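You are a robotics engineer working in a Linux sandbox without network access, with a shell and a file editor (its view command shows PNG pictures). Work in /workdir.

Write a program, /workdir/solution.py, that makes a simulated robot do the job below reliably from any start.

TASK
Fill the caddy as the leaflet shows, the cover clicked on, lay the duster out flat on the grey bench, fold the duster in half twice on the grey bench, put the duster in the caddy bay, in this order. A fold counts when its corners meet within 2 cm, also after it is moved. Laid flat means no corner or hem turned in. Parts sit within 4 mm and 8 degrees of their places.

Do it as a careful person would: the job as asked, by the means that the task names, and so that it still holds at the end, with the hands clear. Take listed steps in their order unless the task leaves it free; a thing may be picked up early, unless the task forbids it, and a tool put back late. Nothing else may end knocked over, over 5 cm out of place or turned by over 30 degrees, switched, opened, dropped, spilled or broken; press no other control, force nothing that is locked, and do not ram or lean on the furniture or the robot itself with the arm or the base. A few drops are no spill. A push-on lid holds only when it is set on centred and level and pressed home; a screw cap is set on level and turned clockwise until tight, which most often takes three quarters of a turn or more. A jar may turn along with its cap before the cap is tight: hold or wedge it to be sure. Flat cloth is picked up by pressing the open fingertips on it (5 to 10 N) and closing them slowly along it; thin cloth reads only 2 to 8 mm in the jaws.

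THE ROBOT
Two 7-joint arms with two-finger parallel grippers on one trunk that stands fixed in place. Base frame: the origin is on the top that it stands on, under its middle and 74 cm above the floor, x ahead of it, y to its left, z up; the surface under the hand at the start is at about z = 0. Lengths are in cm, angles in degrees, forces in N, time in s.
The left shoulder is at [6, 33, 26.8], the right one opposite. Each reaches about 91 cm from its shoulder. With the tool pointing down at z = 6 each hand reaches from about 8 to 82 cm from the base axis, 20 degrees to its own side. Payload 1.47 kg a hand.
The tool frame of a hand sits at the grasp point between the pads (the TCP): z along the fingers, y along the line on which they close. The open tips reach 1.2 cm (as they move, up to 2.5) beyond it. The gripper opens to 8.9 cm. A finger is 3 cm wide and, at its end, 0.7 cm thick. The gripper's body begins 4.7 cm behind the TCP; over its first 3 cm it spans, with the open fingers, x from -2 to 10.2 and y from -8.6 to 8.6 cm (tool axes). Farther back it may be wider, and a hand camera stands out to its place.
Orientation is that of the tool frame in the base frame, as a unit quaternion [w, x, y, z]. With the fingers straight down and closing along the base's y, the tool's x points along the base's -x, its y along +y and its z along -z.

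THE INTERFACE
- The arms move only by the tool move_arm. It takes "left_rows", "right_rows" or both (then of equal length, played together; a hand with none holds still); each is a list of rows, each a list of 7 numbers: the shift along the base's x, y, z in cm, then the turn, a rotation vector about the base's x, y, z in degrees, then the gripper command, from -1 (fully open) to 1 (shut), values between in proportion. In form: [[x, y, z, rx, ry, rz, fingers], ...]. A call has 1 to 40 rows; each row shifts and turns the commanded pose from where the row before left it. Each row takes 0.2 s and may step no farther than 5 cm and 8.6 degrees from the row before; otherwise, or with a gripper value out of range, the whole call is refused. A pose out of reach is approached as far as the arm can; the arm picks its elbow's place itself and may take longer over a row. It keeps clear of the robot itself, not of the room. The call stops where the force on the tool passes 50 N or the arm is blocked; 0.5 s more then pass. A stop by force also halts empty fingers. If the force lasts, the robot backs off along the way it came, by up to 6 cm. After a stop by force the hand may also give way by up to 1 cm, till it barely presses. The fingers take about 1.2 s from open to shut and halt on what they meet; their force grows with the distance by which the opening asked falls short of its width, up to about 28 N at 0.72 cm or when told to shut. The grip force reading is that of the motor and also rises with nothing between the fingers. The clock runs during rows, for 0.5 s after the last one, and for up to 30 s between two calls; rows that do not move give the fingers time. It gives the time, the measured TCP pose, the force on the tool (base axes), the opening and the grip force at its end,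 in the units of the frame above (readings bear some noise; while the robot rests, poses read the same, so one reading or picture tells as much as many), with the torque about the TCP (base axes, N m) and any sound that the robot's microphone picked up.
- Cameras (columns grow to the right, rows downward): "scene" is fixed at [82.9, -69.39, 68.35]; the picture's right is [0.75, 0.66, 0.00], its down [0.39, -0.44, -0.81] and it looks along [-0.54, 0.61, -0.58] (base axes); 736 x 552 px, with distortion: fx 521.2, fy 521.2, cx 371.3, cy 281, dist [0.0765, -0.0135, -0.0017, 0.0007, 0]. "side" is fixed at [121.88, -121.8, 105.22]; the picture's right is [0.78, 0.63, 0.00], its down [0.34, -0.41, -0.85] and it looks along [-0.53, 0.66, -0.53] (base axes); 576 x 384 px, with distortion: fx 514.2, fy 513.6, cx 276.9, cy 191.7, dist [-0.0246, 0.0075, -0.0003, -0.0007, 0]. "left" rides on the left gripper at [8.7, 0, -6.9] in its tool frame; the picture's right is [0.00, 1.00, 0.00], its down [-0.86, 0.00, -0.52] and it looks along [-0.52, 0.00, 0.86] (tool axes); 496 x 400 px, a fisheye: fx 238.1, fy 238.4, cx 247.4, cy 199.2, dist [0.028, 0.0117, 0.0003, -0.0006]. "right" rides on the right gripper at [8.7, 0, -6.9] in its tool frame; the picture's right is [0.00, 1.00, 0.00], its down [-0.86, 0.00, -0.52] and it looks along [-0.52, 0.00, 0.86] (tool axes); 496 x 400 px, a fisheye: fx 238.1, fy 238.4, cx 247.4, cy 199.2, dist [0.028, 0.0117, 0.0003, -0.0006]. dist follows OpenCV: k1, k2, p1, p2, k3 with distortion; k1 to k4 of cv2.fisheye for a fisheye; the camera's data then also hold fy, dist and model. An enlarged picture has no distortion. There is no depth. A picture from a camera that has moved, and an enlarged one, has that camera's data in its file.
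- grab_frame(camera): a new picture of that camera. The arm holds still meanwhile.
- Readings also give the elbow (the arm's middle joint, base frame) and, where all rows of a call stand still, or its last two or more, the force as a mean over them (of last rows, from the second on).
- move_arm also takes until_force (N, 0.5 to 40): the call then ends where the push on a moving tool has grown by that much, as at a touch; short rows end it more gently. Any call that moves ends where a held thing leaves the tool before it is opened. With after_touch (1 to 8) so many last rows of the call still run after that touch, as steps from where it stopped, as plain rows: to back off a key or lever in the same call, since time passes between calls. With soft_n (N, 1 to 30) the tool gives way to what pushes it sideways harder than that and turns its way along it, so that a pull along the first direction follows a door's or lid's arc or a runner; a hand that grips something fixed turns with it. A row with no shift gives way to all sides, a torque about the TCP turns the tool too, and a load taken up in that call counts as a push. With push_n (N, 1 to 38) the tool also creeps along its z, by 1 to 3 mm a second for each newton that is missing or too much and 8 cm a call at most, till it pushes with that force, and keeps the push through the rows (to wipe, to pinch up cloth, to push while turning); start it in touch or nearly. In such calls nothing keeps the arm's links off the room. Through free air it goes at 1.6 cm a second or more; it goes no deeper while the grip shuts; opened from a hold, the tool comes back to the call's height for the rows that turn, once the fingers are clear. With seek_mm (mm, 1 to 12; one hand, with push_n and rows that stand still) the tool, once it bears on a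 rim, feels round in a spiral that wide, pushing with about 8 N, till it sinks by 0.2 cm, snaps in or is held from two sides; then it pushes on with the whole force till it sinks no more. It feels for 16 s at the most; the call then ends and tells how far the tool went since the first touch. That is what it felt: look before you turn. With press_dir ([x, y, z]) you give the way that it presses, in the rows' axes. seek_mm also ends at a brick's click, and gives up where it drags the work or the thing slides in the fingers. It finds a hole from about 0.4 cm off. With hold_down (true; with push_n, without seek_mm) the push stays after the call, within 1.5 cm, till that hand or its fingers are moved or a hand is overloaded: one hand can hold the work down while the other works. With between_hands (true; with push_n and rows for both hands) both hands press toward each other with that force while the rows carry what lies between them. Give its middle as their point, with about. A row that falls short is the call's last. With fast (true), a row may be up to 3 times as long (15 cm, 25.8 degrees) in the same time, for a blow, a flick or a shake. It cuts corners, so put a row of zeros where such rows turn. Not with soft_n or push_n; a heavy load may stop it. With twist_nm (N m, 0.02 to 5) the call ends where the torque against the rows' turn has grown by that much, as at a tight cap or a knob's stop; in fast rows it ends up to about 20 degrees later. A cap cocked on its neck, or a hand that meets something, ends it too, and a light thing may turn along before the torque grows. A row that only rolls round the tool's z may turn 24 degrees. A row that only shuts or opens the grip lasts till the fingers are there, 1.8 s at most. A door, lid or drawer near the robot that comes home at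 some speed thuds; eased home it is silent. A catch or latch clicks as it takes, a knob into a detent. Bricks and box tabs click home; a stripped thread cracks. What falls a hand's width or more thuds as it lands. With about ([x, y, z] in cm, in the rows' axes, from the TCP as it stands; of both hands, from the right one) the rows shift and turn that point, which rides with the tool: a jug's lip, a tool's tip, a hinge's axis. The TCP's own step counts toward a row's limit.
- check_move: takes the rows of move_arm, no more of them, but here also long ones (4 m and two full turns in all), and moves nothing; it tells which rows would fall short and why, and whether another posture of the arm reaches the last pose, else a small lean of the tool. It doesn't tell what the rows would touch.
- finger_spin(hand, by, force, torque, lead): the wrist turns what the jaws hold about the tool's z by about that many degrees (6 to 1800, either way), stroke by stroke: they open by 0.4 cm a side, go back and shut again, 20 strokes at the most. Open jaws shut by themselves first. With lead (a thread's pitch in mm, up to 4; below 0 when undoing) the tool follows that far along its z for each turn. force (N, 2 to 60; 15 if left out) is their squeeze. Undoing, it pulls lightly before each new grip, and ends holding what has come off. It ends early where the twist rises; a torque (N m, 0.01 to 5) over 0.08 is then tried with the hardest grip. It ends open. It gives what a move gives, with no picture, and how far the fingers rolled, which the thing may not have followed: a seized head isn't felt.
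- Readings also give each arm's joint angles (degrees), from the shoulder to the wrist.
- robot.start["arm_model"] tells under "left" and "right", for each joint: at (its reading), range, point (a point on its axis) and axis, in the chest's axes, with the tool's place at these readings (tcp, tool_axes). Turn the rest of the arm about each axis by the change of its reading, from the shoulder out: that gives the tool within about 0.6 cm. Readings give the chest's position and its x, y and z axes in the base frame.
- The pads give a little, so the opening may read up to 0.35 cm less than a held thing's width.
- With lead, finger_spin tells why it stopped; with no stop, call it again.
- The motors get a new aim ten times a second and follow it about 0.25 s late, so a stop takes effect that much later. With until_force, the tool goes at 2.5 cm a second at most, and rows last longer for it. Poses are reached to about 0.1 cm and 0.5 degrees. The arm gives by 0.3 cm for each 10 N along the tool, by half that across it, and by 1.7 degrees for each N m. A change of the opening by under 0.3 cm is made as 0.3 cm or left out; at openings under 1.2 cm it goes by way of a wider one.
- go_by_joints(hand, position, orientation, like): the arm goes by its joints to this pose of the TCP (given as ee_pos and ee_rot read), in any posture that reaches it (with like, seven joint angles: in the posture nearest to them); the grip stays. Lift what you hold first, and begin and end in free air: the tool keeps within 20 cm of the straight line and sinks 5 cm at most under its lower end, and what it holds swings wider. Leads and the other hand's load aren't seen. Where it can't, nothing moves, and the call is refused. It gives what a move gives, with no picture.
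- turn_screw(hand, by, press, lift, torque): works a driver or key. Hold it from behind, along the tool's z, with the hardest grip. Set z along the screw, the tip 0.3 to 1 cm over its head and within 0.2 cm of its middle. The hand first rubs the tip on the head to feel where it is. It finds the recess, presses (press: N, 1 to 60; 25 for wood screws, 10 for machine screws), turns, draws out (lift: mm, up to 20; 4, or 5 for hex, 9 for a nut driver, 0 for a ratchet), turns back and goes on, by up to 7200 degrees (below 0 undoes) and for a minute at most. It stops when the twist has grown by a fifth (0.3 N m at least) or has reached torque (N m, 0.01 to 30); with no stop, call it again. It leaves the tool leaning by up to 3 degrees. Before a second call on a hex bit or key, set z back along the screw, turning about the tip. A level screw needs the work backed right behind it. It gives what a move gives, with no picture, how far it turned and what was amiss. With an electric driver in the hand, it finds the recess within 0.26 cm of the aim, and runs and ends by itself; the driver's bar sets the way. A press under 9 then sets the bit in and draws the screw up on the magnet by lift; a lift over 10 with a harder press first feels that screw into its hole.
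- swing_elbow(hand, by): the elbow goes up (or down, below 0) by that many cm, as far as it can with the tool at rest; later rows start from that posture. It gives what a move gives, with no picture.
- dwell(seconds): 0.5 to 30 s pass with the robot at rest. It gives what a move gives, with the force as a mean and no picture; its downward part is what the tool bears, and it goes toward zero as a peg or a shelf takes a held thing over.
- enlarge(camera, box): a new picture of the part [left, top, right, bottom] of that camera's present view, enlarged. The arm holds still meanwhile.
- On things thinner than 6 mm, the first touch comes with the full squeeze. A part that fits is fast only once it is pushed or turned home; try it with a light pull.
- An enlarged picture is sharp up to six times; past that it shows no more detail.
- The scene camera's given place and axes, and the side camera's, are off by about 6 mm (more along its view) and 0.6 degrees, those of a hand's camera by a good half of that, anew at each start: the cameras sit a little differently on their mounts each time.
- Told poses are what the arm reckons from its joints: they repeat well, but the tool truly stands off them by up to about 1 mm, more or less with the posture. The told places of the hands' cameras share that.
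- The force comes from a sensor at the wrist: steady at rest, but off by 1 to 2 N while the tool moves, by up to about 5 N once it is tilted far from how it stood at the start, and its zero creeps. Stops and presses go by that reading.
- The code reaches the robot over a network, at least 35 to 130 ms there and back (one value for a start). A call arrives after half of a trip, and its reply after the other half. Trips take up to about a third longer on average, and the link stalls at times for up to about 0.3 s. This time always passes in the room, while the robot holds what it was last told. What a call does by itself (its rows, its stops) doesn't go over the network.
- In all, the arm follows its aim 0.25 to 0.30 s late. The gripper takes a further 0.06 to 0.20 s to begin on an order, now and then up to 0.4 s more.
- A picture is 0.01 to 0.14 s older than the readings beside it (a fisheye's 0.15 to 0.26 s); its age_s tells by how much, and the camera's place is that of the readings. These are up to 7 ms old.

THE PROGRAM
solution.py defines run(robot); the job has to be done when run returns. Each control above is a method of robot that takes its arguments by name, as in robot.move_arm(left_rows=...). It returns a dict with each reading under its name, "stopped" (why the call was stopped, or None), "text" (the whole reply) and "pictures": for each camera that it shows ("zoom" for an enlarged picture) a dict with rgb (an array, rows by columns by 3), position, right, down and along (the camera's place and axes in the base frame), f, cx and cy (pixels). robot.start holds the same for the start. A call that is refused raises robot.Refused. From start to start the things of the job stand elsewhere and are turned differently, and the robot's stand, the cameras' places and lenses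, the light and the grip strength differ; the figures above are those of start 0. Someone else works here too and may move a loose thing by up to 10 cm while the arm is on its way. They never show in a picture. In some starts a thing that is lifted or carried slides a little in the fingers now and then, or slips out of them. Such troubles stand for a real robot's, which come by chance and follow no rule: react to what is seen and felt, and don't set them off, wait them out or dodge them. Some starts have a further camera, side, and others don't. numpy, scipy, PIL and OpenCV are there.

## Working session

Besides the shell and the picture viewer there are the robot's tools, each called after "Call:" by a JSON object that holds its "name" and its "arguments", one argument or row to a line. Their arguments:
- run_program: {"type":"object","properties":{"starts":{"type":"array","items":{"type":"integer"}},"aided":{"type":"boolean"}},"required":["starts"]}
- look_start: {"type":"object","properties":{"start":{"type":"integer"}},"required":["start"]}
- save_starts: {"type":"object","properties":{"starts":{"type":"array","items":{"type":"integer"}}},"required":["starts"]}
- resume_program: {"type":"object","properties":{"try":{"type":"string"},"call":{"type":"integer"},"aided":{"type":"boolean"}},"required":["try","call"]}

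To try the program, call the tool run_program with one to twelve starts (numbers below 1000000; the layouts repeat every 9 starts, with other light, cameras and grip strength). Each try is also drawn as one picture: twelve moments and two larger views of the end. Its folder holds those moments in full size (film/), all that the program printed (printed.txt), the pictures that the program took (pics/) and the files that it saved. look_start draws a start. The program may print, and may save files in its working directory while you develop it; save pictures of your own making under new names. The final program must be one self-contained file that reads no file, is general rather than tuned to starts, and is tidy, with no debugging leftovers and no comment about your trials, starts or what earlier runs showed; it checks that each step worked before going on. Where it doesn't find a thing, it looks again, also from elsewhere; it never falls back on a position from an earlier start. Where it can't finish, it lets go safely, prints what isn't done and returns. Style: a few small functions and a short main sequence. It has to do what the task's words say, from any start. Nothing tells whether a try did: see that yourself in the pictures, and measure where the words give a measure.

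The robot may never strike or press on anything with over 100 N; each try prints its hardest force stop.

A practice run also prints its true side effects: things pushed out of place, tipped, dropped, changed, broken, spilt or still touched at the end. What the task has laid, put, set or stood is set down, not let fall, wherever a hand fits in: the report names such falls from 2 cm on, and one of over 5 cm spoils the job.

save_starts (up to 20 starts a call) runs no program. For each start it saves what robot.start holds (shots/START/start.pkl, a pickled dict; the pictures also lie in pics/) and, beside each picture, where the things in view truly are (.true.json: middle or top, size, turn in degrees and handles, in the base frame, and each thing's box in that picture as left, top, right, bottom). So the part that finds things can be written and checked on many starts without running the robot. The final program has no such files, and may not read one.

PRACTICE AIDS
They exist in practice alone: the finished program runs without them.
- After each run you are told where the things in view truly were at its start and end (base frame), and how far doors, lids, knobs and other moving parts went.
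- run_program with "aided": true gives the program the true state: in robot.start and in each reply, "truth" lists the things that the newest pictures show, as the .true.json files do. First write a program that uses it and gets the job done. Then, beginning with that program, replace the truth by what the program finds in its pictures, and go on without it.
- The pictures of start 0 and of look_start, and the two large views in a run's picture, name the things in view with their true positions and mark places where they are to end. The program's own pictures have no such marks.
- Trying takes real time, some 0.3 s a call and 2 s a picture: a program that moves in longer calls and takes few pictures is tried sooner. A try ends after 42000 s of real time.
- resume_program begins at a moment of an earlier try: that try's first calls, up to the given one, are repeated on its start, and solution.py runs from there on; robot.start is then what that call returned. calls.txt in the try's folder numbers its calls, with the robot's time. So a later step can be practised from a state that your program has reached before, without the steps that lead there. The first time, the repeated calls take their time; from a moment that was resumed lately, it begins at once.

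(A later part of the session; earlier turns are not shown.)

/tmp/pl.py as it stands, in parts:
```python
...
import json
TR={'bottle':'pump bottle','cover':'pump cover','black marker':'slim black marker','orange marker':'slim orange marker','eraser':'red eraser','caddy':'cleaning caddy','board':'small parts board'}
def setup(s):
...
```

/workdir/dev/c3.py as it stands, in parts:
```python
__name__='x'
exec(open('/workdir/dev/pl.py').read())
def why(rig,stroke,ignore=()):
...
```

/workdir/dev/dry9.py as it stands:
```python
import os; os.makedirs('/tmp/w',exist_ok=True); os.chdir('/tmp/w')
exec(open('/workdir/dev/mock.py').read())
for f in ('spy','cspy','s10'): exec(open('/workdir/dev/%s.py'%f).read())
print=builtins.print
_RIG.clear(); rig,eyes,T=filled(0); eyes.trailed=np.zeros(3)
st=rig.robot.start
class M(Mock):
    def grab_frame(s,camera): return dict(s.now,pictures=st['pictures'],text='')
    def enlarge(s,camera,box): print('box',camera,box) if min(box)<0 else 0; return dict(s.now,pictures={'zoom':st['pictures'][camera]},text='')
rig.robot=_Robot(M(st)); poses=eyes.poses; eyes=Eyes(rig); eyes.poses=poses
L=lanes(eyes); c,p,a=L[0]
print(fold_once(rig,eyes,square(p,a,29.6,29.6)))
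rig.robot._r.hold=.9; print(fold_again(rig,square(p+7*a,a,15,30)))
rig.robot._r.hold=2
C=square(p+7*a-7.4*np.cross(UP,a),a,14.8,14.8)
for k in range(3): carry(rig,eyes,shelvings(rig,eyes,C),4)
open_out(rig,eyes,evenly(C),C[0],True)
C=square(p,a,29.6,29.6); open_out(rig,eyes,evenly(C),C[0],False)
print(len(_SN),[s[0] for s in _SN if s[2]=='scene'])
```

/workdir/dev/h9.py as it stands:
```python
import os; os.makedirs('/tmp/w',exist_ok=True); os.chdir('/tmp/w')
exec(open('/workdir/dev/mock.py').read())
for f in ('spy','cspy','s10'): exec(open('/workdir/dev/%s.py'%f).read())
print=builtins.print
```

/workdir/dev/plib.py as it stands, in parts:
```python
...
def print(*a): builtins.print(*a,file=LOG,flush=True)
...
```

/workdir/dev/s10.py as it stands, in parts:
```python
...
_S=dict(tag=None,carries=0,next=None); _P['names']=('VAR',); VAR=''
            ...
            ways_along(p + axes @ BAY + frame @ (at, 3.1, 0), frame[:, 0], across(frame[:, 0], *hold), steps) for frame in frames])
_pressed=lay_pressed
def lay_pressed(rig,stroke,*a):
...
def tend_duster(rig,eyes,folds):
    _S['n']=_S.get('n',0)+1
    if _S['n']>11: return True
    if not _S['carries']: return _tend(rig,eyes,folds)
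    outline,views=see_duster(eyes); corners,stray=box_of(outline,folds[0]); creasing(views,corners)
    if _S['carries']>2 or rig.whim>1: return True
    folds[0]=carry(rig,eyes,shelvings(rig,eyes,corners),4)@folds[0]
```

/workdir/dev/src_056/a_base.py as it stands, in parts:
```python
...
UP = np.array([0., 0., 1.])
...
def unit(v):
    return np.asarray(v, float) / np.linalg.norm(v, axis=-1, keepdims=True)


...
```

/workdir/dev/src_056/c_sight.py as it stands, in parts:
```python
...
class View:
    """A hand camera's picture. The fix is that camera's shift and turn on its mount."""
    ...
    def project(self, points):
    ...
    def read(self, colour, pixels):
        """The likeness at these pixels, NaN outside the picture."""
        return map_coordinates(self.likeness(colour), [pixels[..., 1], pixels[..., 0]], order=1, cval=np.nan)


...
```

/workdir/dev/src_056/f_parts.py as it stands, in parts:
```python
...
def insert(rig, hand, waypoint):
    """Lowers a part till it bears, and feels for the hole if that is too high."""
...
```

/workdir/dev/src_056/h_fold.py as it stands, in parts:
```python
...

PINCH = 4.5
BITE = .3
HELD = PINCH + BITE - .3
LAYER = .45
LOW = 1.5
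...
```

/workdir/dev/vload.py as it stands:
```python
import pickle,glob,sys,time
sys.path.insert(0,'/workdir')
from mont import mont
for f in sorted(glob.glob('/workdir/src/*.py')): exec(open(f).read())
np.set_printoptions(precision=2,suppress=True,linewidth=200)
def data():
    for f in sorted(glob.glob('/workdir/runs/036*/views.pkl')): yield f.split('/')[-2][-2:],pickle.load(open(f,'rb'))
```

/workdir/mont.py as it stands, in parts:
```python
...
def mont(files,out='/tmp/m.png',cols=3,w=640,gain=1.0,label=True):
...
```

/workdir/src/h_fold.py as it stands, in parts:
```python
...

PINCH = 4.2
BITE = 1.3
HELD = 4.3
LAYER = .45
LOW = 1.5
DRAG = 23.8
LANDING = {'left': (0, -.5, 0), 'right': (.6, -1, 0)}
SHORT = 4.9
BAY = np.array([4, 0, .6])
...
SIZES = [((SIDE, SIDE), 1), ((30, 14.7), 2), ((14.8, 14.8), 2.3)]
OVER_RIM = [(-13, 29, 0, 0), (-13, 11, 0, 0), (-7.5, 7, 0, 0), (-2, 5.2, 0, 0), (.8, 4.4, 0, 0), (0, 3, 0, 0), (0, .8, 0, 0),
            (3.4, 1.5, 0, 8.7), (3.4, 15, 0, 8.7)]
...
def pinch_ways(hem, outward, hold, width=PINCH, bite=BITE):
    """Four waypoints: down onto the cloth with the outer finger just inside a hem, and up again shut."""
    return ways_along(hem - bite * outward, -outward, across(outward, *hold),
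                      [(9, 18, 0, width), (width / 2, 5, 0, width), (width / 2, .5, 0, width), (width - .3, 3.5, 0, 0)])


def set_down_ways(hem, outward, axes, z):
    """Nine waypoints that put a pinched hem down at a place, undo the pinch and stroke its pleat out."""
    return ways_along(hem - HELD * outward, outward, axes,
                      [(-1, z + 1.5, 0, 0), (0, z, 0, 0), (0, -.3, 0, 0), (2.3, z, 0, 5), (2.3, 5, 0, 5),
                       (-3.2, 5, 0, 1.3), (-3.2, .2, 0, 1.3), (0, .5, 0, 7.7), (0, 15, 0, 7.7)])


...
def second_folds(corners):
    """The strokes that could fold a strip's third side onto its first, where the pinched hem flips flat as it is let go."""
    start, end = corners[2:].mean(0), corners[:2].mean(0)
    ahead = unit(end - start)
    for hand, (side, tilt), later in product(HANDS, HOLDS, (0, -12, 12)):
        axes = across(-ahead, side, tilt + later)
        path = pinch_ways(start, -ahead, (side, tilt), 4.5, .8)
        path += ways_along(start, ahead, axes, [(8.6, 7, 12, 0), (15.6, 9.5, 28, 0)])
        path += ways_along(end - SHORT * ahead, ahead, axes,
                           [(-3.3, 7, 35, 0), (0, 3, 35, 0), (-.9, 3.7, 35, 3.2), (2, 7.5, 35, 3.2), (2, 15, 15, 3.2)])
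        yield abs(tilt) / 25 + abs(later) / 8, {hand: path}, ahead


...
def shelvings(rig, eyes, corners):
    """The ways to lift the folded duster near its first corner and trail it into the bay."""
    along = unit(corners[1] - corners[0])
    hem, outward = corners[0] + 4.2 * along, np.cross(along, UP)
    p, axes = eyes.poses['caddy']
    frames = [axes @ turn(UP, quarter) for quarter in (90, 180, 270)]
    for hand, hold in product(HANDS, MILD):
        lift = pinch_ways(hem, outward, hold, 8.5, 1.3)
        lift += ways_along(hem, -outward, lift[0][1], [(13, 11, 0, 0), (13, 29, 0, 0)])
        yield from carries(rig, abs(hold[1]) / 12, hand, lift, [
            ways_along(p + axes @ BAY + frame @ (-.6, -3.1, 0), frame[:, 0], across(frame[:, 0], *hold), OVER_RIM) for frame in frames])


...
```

View /tmp/m.png

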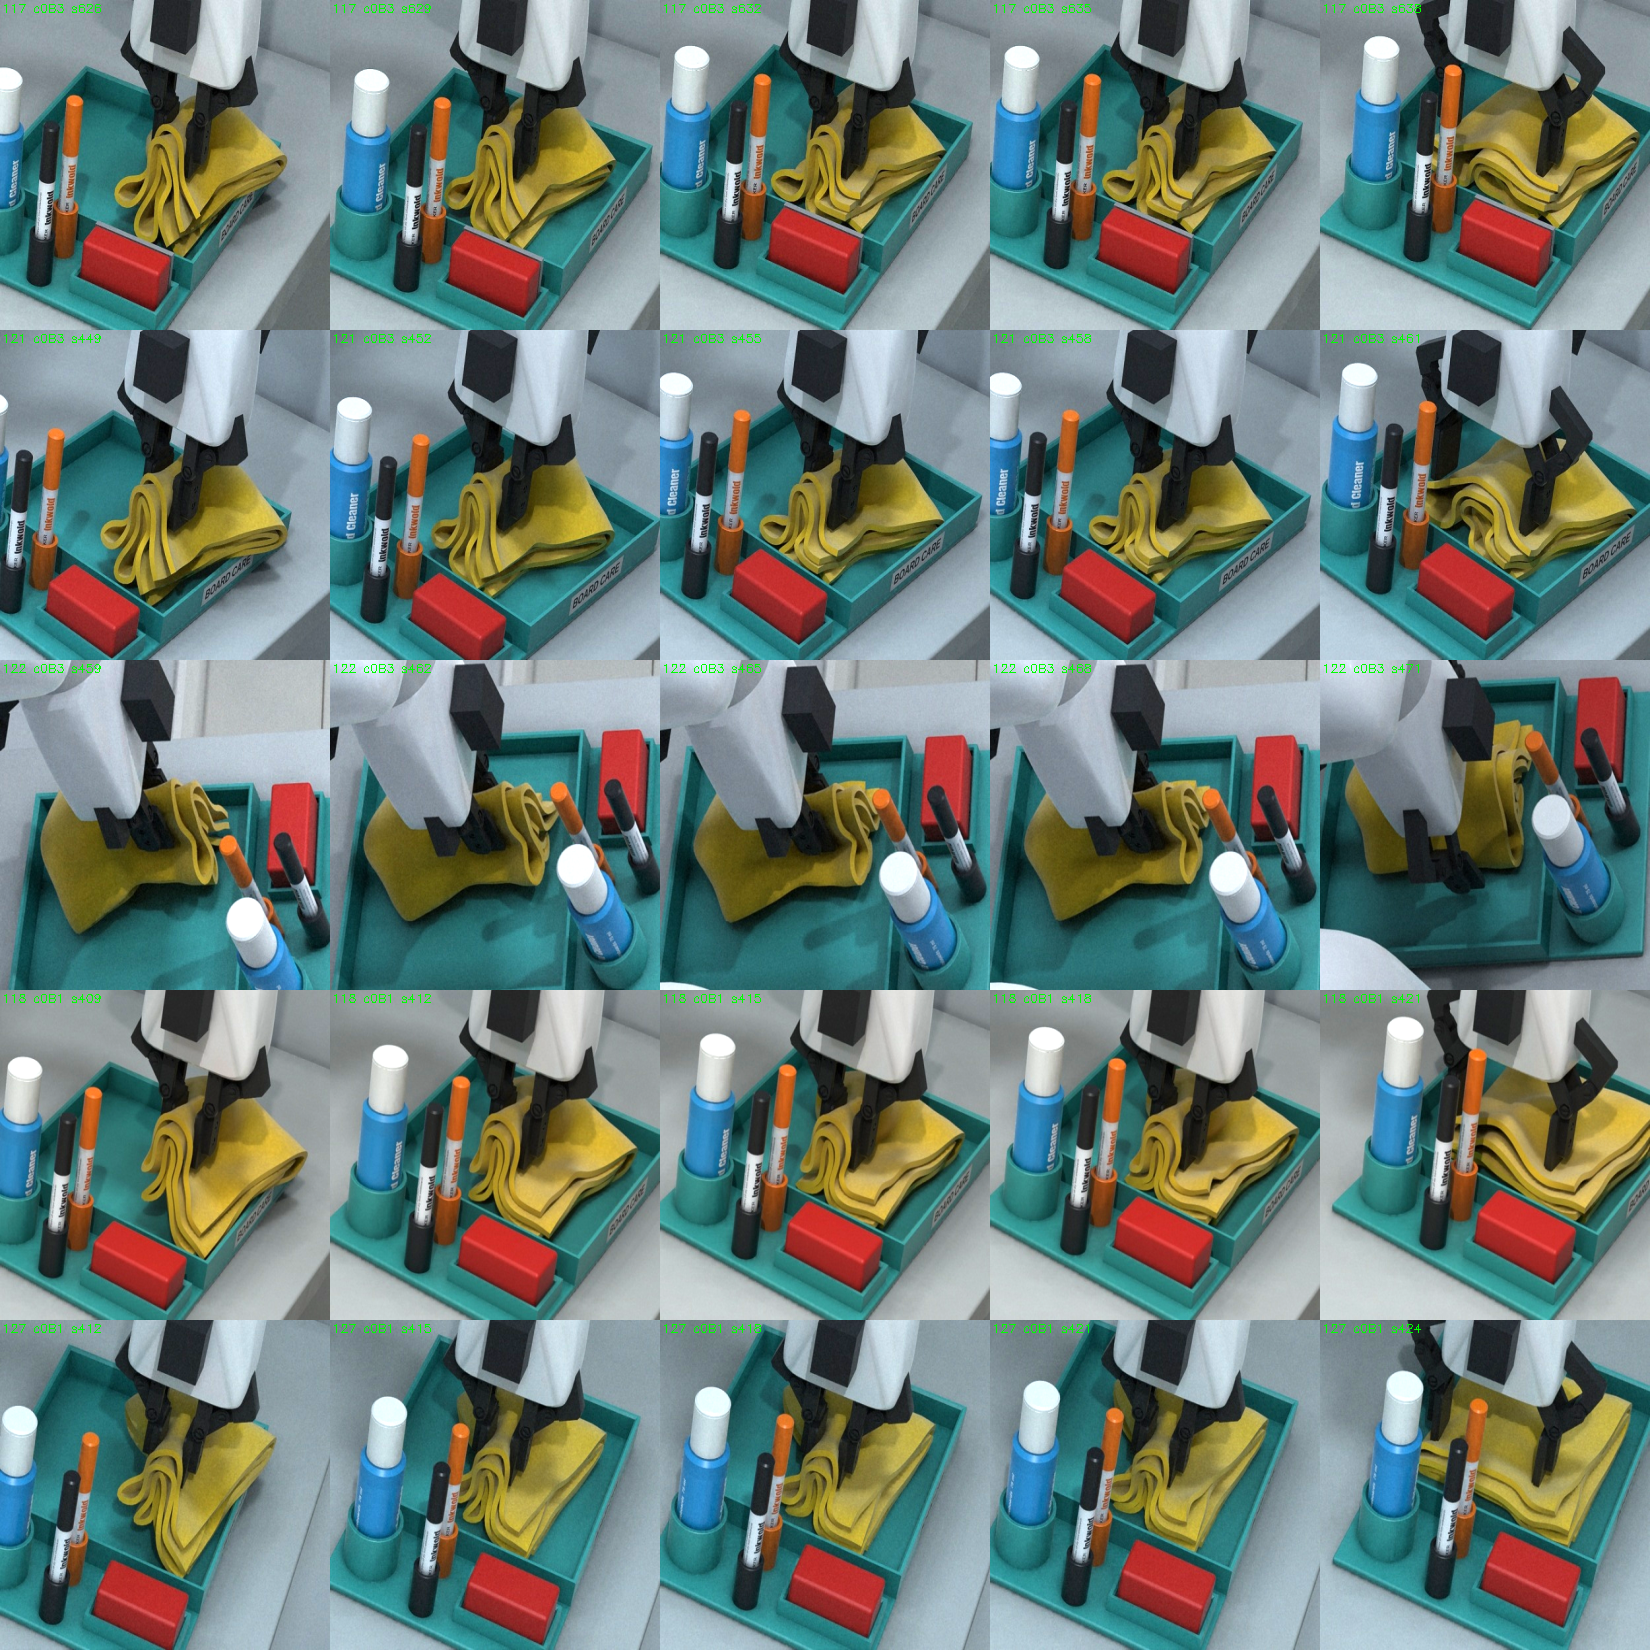

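```bash
cd /workdir; sed -n '8,60p' runs/057_start119/log.txt | cut -c1-170 | head -32; echo; awk '/eraser/{f=1} f' runs/057_start117/log.txt | awk '/slipped/{g=1} g' | awk '/SEE/{exit} 1' | cut -c1-175 | grep -v "fit . \['caddy"
```

```text
[91 #48] find cover [ 14.12 -23.9    0.96] yaw 117 up 1.00 0.92
[91 #48] find black marker [14.21 -7.48  1.14] yaw 91 up 1.00 0.79
[91 #48] find orange marker [ 10.82 -11.82   1.2 ] yaw -1 up 1.00 0.86
[91 #48] find eraser [ 20.24 -16.03   0.89] yaw -128 up 1.00 0.65
[91 #48] chose 5.39 ['left'] room [0.89]
[91 #48] chose 5.39 ['left'] room [0.89]
[109 #51] fit 1 ['bottle'] [ 0.03 -0.11  0.  ] 0.93
[111 #53] fit 1 ['bottle'] [ 0.01 -0.11  0.  ] 0.81
[111 #54]   move_arm {'until_force': 5} l [  6.79 -17.03   8.09] F[ 0.  -0.1  0. ] w5.4 
[117 #57]   move_arm {} l [ 10.02 -15.26  22.2 ] F[0. 0. 0.] w1.39 stopped in row 4 (left hand): the held thing left the tool; 
[120 #58] PRINT Setback (placing the bottle): it slipped out of the fingers
[128 #63] fit 2 ['caddy'] [0.1  0.08 0.  ] 0.74
[128 #63] fit 2 ['bottle'] [ 0.21  0.77 -1.56] 0.11
[137 #67] find bottle [  9.03 -15.69   2.94] yaw 46 up -0.00 0.58
[137 #67] find cover [ 14.06 -23.94   1.  ] yaw -87 up 1.00 0.93
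[137 #67] find black marker [14.15 -7.5   1.03] yaw -46 up 1.00 0.75
[137 #67] find orange marker [ 10.74 -11.87   1.13] yaw -179 up 1.00 0.77
[137 #67] find eraser [ 20.19 -16.04   1.05] yaw -128 up 1.00 0.62
[137 #67] PRINT Setback (placing the bottle): no safe way to take the bottle
[152 #71] fit 2 ['caddy'] [-0.03 -0.09  0.  ] 0.75
[152 #71] fit 2 ['bottle'] [-0.15  0.44  1.01] 0.11
[159 #75] find bottle [  9.1  -15.75   2.84] yaw 70 up -0.00 0.60
[159 #75] find cover [ 14.1  -23.96   1.01] yaw 14 up 1.00 0.92
[159 #75] find black marker [14.23 -7.53  1.29] yaw 166 up 1.00 0.84
[159 #75] find orange marker [ 10.86 -11.87   1.3 ] yaw 10 up 1.00 0.79
[159 #75] find eraser [ 20.2  -16.07   0.97] yaw 52 up 1.00 0.65
[159 #75] PRINT Setback (placing the bottle): no safe way to take the bottle
[172 #79] fit 2 ['caddy'] [0.02 0.03 0.  ] 0.77
[172 #79] fit 2 ['bottle'] [-0.39 -0.29 -0.42] 0.15
[178 #83] find bottle [  6.32 -23.23   2.89] yaw -82 up -0.00 0.50
[178 #83] find cover [33.65  9.17  1.59] yaw -0 up 0.99 0.58
[178 #83] find black marker [14.23 -7.51  1.24] yaw 162 up 1.00 0.59

[438 #211] PRINT Setback (placing the eraser): it slipped out of the fingers
[458 #221] fit 2 ['eraser'] [ 0.  0. -0.] 0.00
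[472 #229] find eraser [39.18 -4.42  1.8 ] yaw -64 up -0.00 0.71
[472 #229] chose 10.10 ['left'] room [0.73]
[472 #229] chose 10.07 ['left'] room [0.73]
[484 #235] fit 1 ['eraser'] [ 0.08  0.09 -0.  ] 0.71
[486 #237] fit 1 ['eraser'] [ 0.13  0.14 -0.  ] 0.70
[486 #238]   move_arm {'until_force': 5} l [35.99 -6.06  5.42] F[ 0.6 -0.9 -0.2] w8.55 
[489 #239]   move_arm {} l [35.95 -6.24  5.73] F[0.1 0.1 1. ] w0.0 stopped in row 1 (left hand): the held thing left the tool; 
[491 #239] PRINT Setback (placing the eraser): the eraser is not in the fingers
[491 #240]   move_arm {} l [35.99 -6.18 11.53] F[ 0.5 -0.1 -0.8] w0.0 stopped in row 3 (left hand): the held thing left the tool; 
[500 #246] fit 2 ['eraser'] [0. 0. 0.] 0.00
[515 #254] find eraser [41.72 -5.97  1.83] yaw -47 up -0.00 0.67
[515 #254] chose 9.93 ['left'] room [3.04]
[515 #254] chose 4.32 ['left'] room [1.1]
[515 #254] chose 10.76 ['left'] room [3.04]
[529 #260] fit 1 ['eraser'] [ 0.04  0.02 -0.  ] 0.69
[531 #262] fit 1 ['eraser'] [ 0.08  0.06 -0.  ] 0.71
[531 #263]   move_arm {'until_force': 5} l [39.1  -8.45  5.55] F[ 0.3 -0.9 -1. ] w8.55 
[537 #264] PRINT Setback (placing the eraser): the eraser is not in the fingers
[537 #265]   move_arm {} l [39.01 -8.38 12.01] F[ 0.2 -0.9 -0.9] w0.0 stopped in row 3 (left hand): the held thing left the tool; 
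[549 #271] fit 2 ['eraser'] [0. 0. 0.] 0.00
[562 #278] find eraser [44.42 -6.83  1.58] yaw -33 up 0.00 0.70
[562 #278] chose 11.16 ['left'] room [0.86]
[562 #278] chose 11.71 ['left'] room [0.86]
[573 #284] fit 1 ['eraser'] [0.29 0.34 0.  ] 0.70
[575 #286] fit 1 ['eraser'] [0.4  0.49 0.  ] 0.69
[575 #287]   move_arm {'until_force': 5} l [42.4  -9.97  4.19] F[-0.1 -1.5 -0.5] w8.55 
[587 #292]   move_arm {'until_force': 4} l [43.54 28.11  8.37] F[-0.1  2.5  1.5] w3.48 stopped in row 29 (left hand): the held thing left the tool;
[594 #293]   move_arm {'until_force': 4} l [43.56 28.14  7.25] F[0.1 3.  2.2] w0.0 stopped in row 5 (left hand): the force on the tool changed 
[595 #293] PRINT Setback (placing the eraser): it slipped out of the fingers
[605 #299] fit 2 ['eraser'] [ 0.15 -0.15  1.19] 0.48
[616 #306] find eraser [43.65 24.91  1.9 ] yaw 11 up 0.94 0.55
[616 #306] chose 5.40 ['left'] room [4.67]
[616 #306] chose 7.00 ['left'] room [4.58]
[627 #312] fit 1 ['eraser'] [ 0.09 -0.04 -0.  ] 0.48
[629 #314] fit 1 ['eraser'] [ 0.18 -0.07 -0.  ] 0.39
[629 #315]   move_arm {'until_force': 5} l [45.05 26.79  5.91] F[0.6 0.  1.3] w5.28 
[639 #321]   move_arm {'until_force': 4} l [45.16 25.57  6.08] F[ 0.7 -1.6  0.7] w3.35 stopped in row 36 (left hand): the force on the tool changed
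[647 #322]   move_arm {'until_force': 6} l [45.1  25.48  5.28] F[ 0.6 -1.3  0.7] w3.24 stopped in row 5 (left hand): the force on the tool changed 
[672 #336] fit 2 ['eraser'] [0.   0.12 0.25] 0.39
[672 #336] PRINT Setback (placing the eraser): the eraser is not in its seat
[691 #346] fit 2 ['eraser'] [0.02 0.12 0.04] 0.47
[697 #350] find eraser [43.04 27.08  2.29] yaw 1 up 0.00 0.67
[697 #350] PRINT Setback (placing the eraser): no safe way to take the eraser
[710 #354] fit 2 ['eraser'] [ 0.09  0.2  -0.85] 0.59
[718 #358] find eraser [43.31 27.06  2.59] yaw 2 up 0.15 0.58
[718 #358] PRINT Setback (placing the eraser): no safe way to take the eraser
[733 #362] fit 2 ['eraser'] [ 0.04 -0.02 -0.36] 0.54
```

View /workdir/runs/057_start119/film.png

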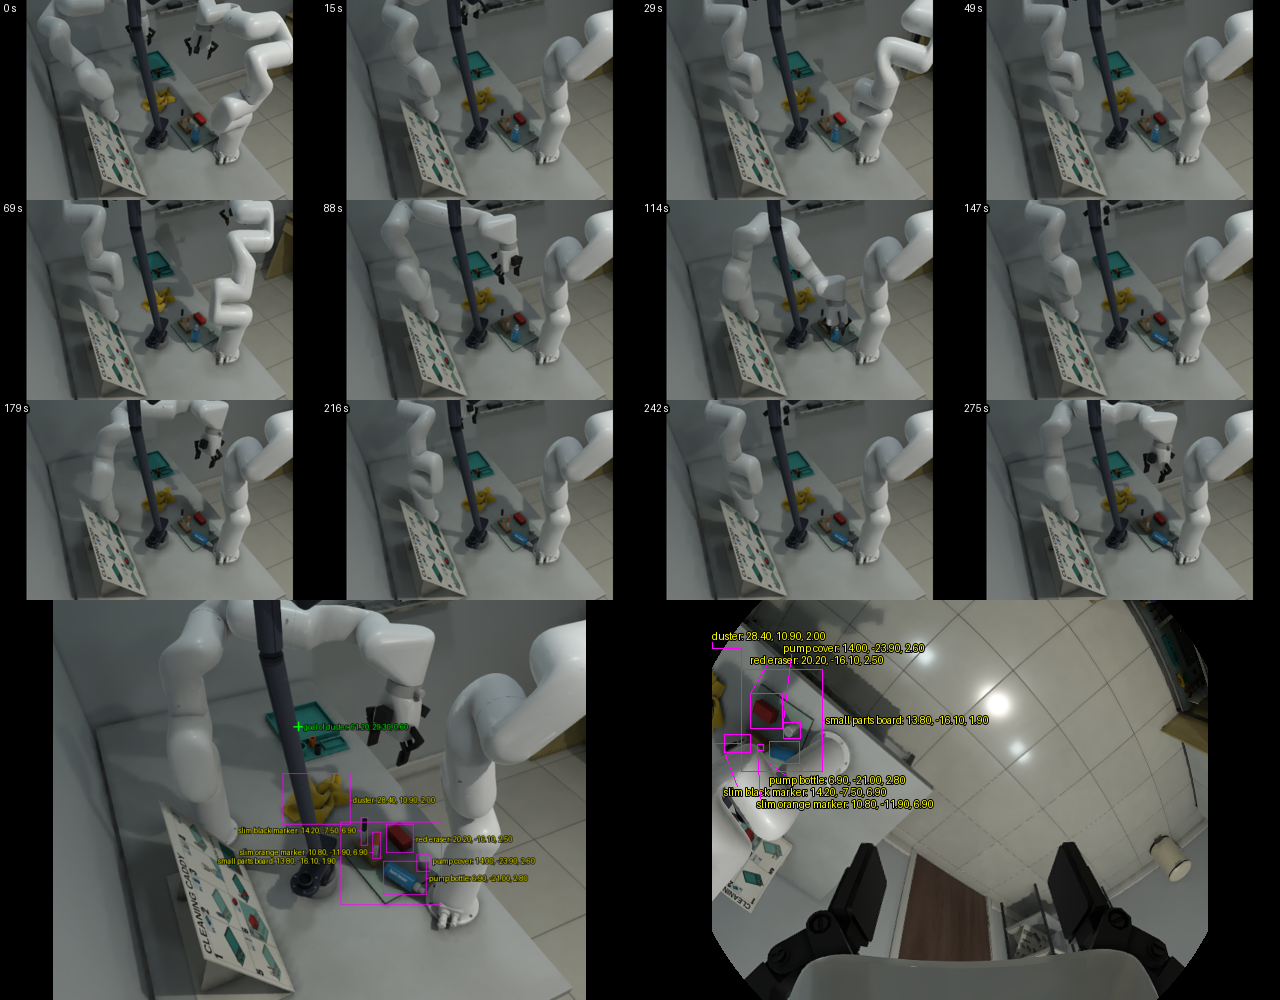

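```bash
cd /workdir && cat > /tmp/t.py <<'E'
import pickle,cv2,numpy as np,sys
sys.path.insert(0,'/workdir'); from mont import mont
__name__='x'; exec(open('/workdir/dev/pl.py').read())
D=pickle.load(open('/workdir/runs/055_start98/views.pkl','rb')); ims=[]
for v in D:
    t=[x for x in v['truth'] or [] if x['name']=='pump cover']
    if not t or v['n']<130: continue
    V=View(v['pic'],v['hand'],v['fix']); m=np.array(t[0]['middle']); c=V.project(m); r=int(v['pic']['f']*4.5/np.linalg.norm(m-V.origin)); x,y=c.astype(int)
    im=v['pic']['rgb'][max(y-r,0):y+r,max(x-r,0):x+r,::-1]
    if min(im.shape[:2])>1.5*r: im=cv2.resize(im,(200,200),interpolation=cv2.INTER_CUBIC); cv2.putText(im,'%d %s'%(v['n'],m.round(1)),(2,12),0,.4,(0,255,0),1); ims.append(im)
print(len(ims),t); mont(ims[::max(1,len(ims)//24)][:24],cols=8,w=200)
E
python3 /tmp/t.py; cat dev/pl.py; grep -h "fit 2 \['eraser" runs/05[567]*/log.txt | awk '{print $NF}' | sort | tr '\n' ' '
```

```text
exec(open('/workdir/dev/vload.py').read())
import json
TR={'bottle':'pump bottle','cover':'pump cover','black marker':'slim black marker','orange marker':'slim orange marker','eraser':'red eraser','caddy':'cleaning caddy','board':'small parts board'}
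def setup(s):
    st=pickle.load(open(f'/workdir/shots/{s}/start.pkl','rb'))
    class R: start=st
    rig=Rig(R); eyes=Eyes.__new__(Eyes); eyes.rig=rig; eyes.poses={}
    T={}
    for f in glob.glob(f'/workdir/shots/{s}/pics/*.true.json'):
        j=json.load(open(f)); j=j if isinstance(j,list) else j.get('things',j)
        T.update({x['name']:x for x in j})
    for k,n in TR.items(): t=T[n]; eyes.note(k,(at_height(t['centre'],t['foot_top_z'][0]),turn(UP,t['yaw'])))
    return rig,eyes,T
if __name__=='__main__':
  for s in (0,2,3):
    rig,eyes,T=setup(s); out=[]
    for n in PARTS:
        t0=time.time(); ig=(n,'caddy',PARTS[n].onto)
        try:
            c,st,h=rig.choose(transfers(rig,n,eyes.poses[n],seat(eyes,n)),ig); A=st[h][2][1]
            out.append(f"{n[:3]} {h[0]} z{st[h][4][0][2]-PARTS[n].grip:.0f} t{np.degrees(np.arccos(-A[2,2])):.0f} r{rig.margins([st],ig)[0]:.1f} {time.time()-t0:.1f}s |")
        except Setback: out.append(n+' NONE')
        eyes.note(n,seat(eyes,n))
    print(s,*out)
0.00 0.00 0.00 0.00 0.00 0.39 0.47 0.48 0.54 0.59 0.69 0.69 0.69 0.69 0.71 0.72 0.75 0.76 0.77 0.78 0.79 0.79 0.79 0.80 0.80 0.80 0.80 0.80 0.81 0.81 0.81 0.81 0.81 0.81 0.81 0.82 0.82 0.82 0.82 0.82 0.86 0.87 0.87 Traceback (most recent call last):
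  File "/tmp/t.py", line 4, in <module>
    D=pickle.load(open('/workdir/runs/055_start98/views.pkl','rb')); ims=[]
                  ~~~~^^^^^^^^^^^^^^^^^^^^^^^^^^^^^^^^^^^^^^^^^^^^
FileNotFoundError: [Errno 2] No such file or directory: '/workdir/runs/055_start98/views.pkl'
```

View /tmp/m.png

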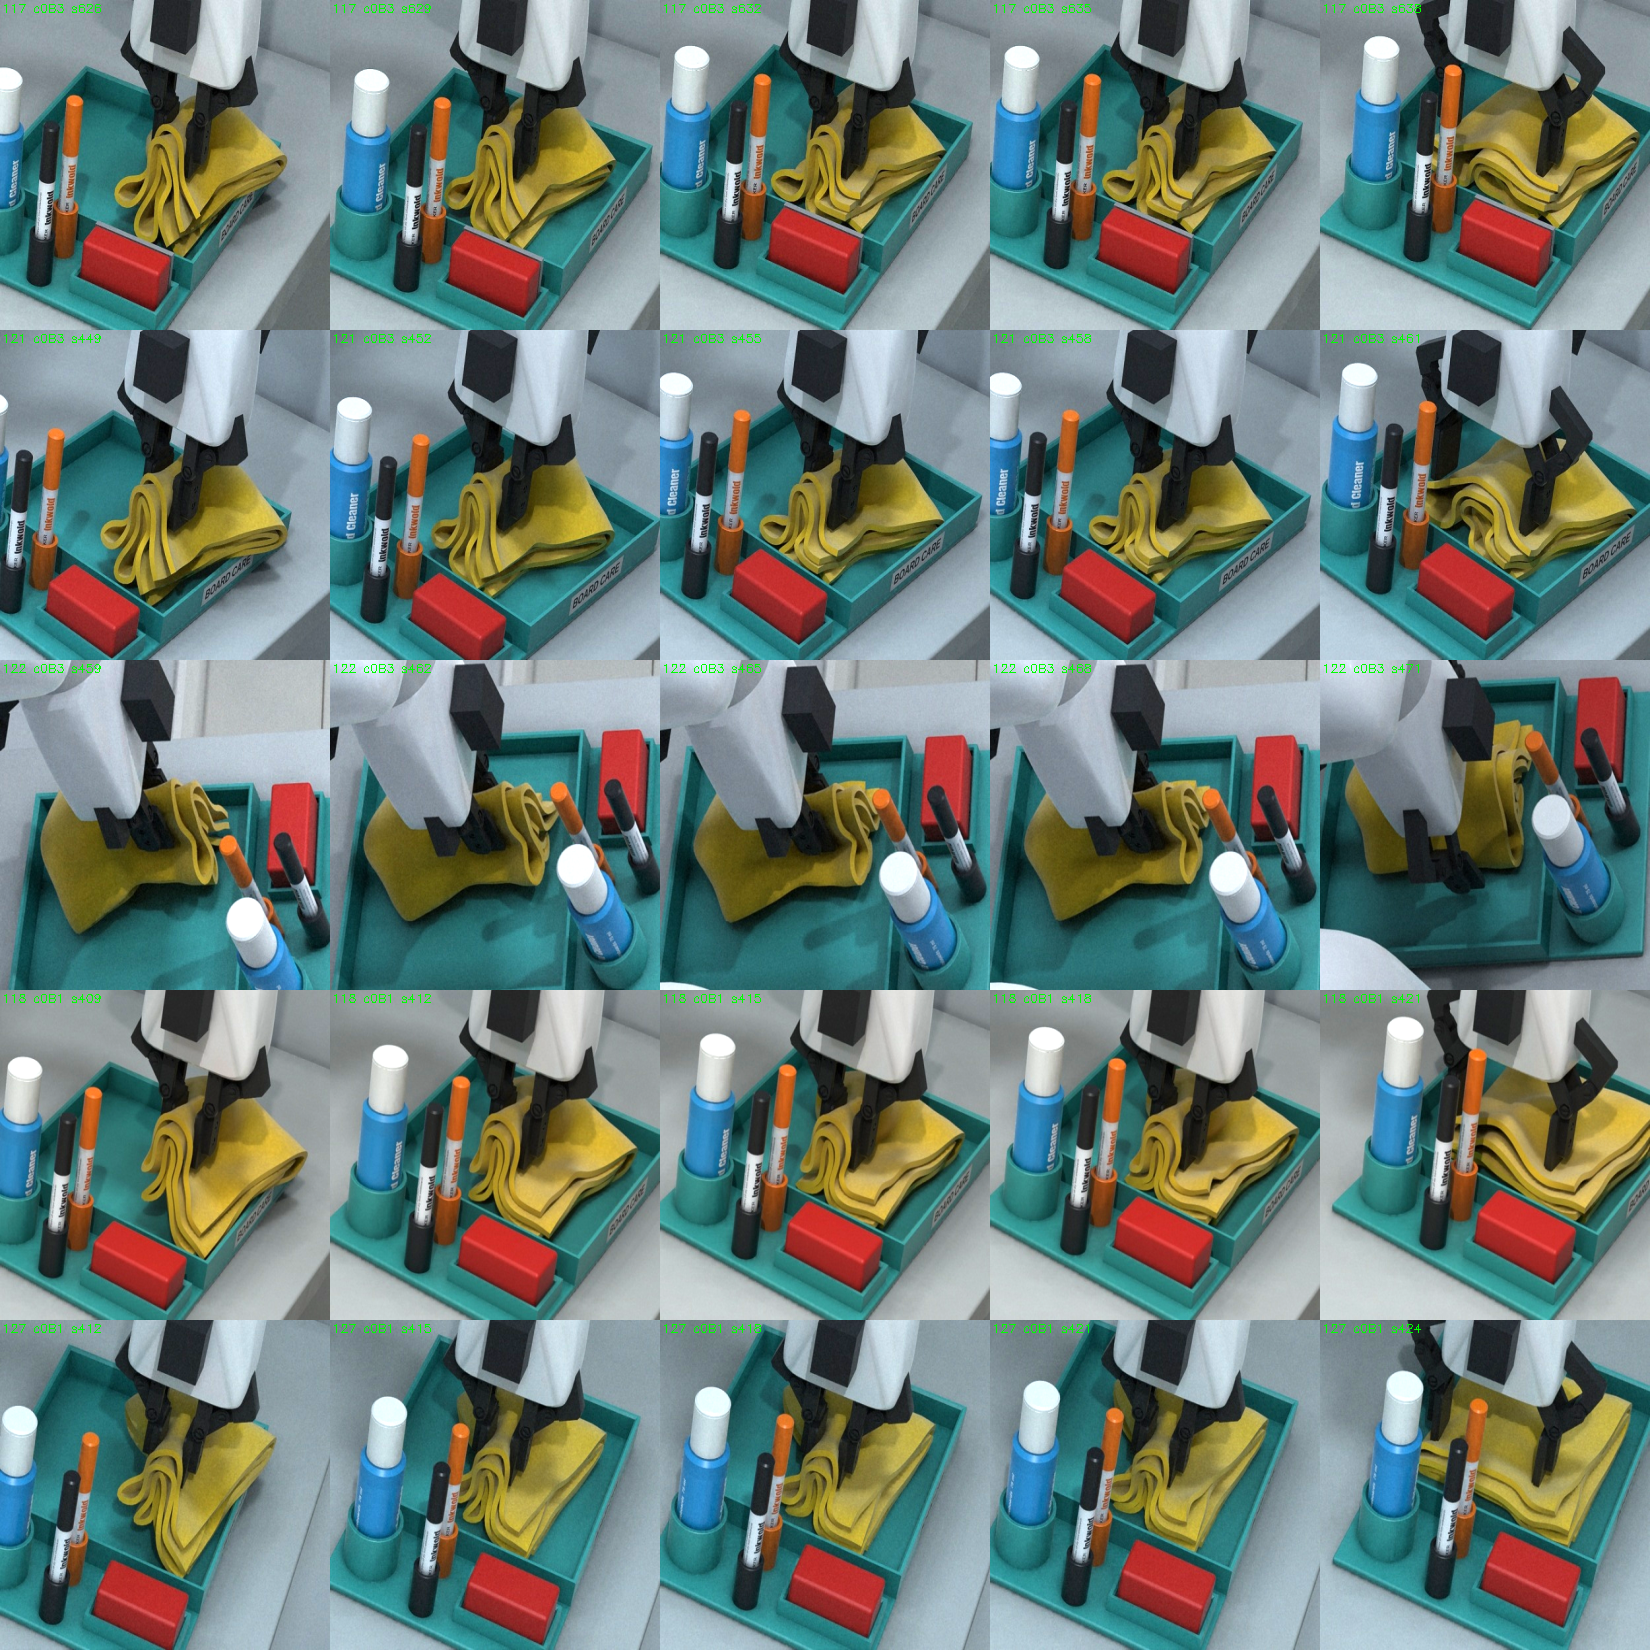

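```bash
cd /workdir && python3 - <<'E'
p='src/h_fold.py'; s=open(p).read()
s=s.replace('''PINCH = 4.2
BITE = 1.3
HELD = 4.3
''','''PINCH = 4.5
BITE = .9
HELD = 4.2
''')
s=s.replace("LANDING = {'left': (0, -.5, 0), 'right': (.6, -1, 0)}","LANDING = {'left': (.1, -.75, 0), 'right': (.8, -.8, 0)}").replace("SHORT = 4.9","SHORT = 5.1")
s=s.replace("[(-1, z + 1.5, 0, 0), (0, z, 0, 0), (0, -.3, 0, 0),","[(1.3, z + 1.5, 0, 0), (0, z - .3, 0, 0), (0, -.3, 0, 0),")
s=s.replace("pinch_ways(start, -ahead, (side, tilt), 4.5, .8)","pinch_ways(start, -ahead, (side, tilt))")
s=s.replace('''OVER_RIM = [(-13, 29, 0, 0), (-13, 11, 0, 0), (-7.5, 7, 0, 0), (-2, 5.2, 0, 0), (.8, 4.4, 0, 0), (0, 3, 0, 0), (0, .8, 0, 0),''',
'''OVER_RIM = [(-14, 29, 0, 0), (-14, 11, 0, 0), (-8.5, 7, 0, 0), (-4, 4.8, 0, 0), (.8, 3, 0, 0), (0, 2, 0, 0), (0, .8, 0, 0),''')
s=s.replace('''    """The ways to lift the folded duster near its first corner and trail it into the bay."""
    along = unit(corners[1] - corners[0])
    hem, outward = corners[0] + 4.2 * along, np.cross(along, UP)
''','''    """The ways to lift the folded duster by its first fold and trail its loose corners into the bay."""
    along = unit(corners[2] - corners[3])
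    hem, outward = corners[3] + 4.2 * along, np.cross(UP, along)
''').replace("frame @ (-.6, -3.1, 0)","frame @ (.4, 3.1, 0)")
open(p,'w').write(s)
s=open('dev/s10.py').read()
a=s.index("CARRY={"); b=s.index("_pressed=lay_pressed")
s=s[:a]+'''_shelv=shelvings
def shelvings(*a): _S['next']='c%d'%_S['carries']; return _shelv(*a)
'''+s[b:]
s=s.replace("_S['carries']>2","_S['carries']>1")
open('dev/s11.py','w').write(s)
E
sed -i "s/'s10'/'s11'/" dev/h9.py dev/dry9.py; ./build.sh; python3 dev/dry9.py | tail -1 | cut -c1-100; ./build.sh dev/spy.py dev/cspy.py dev/s11.py; df -h /workdir | tail -1
```

```text
61 ['f1', 'f1', 'f1', 'f1', 'f1', 'f1', 'f1', 'c0', 'c0', 'c0', 'c0', 'c0', 'c1', 'c1', 'c1', 'c1', 
/dev/vda        252G  4.8G   77G   6% /
```

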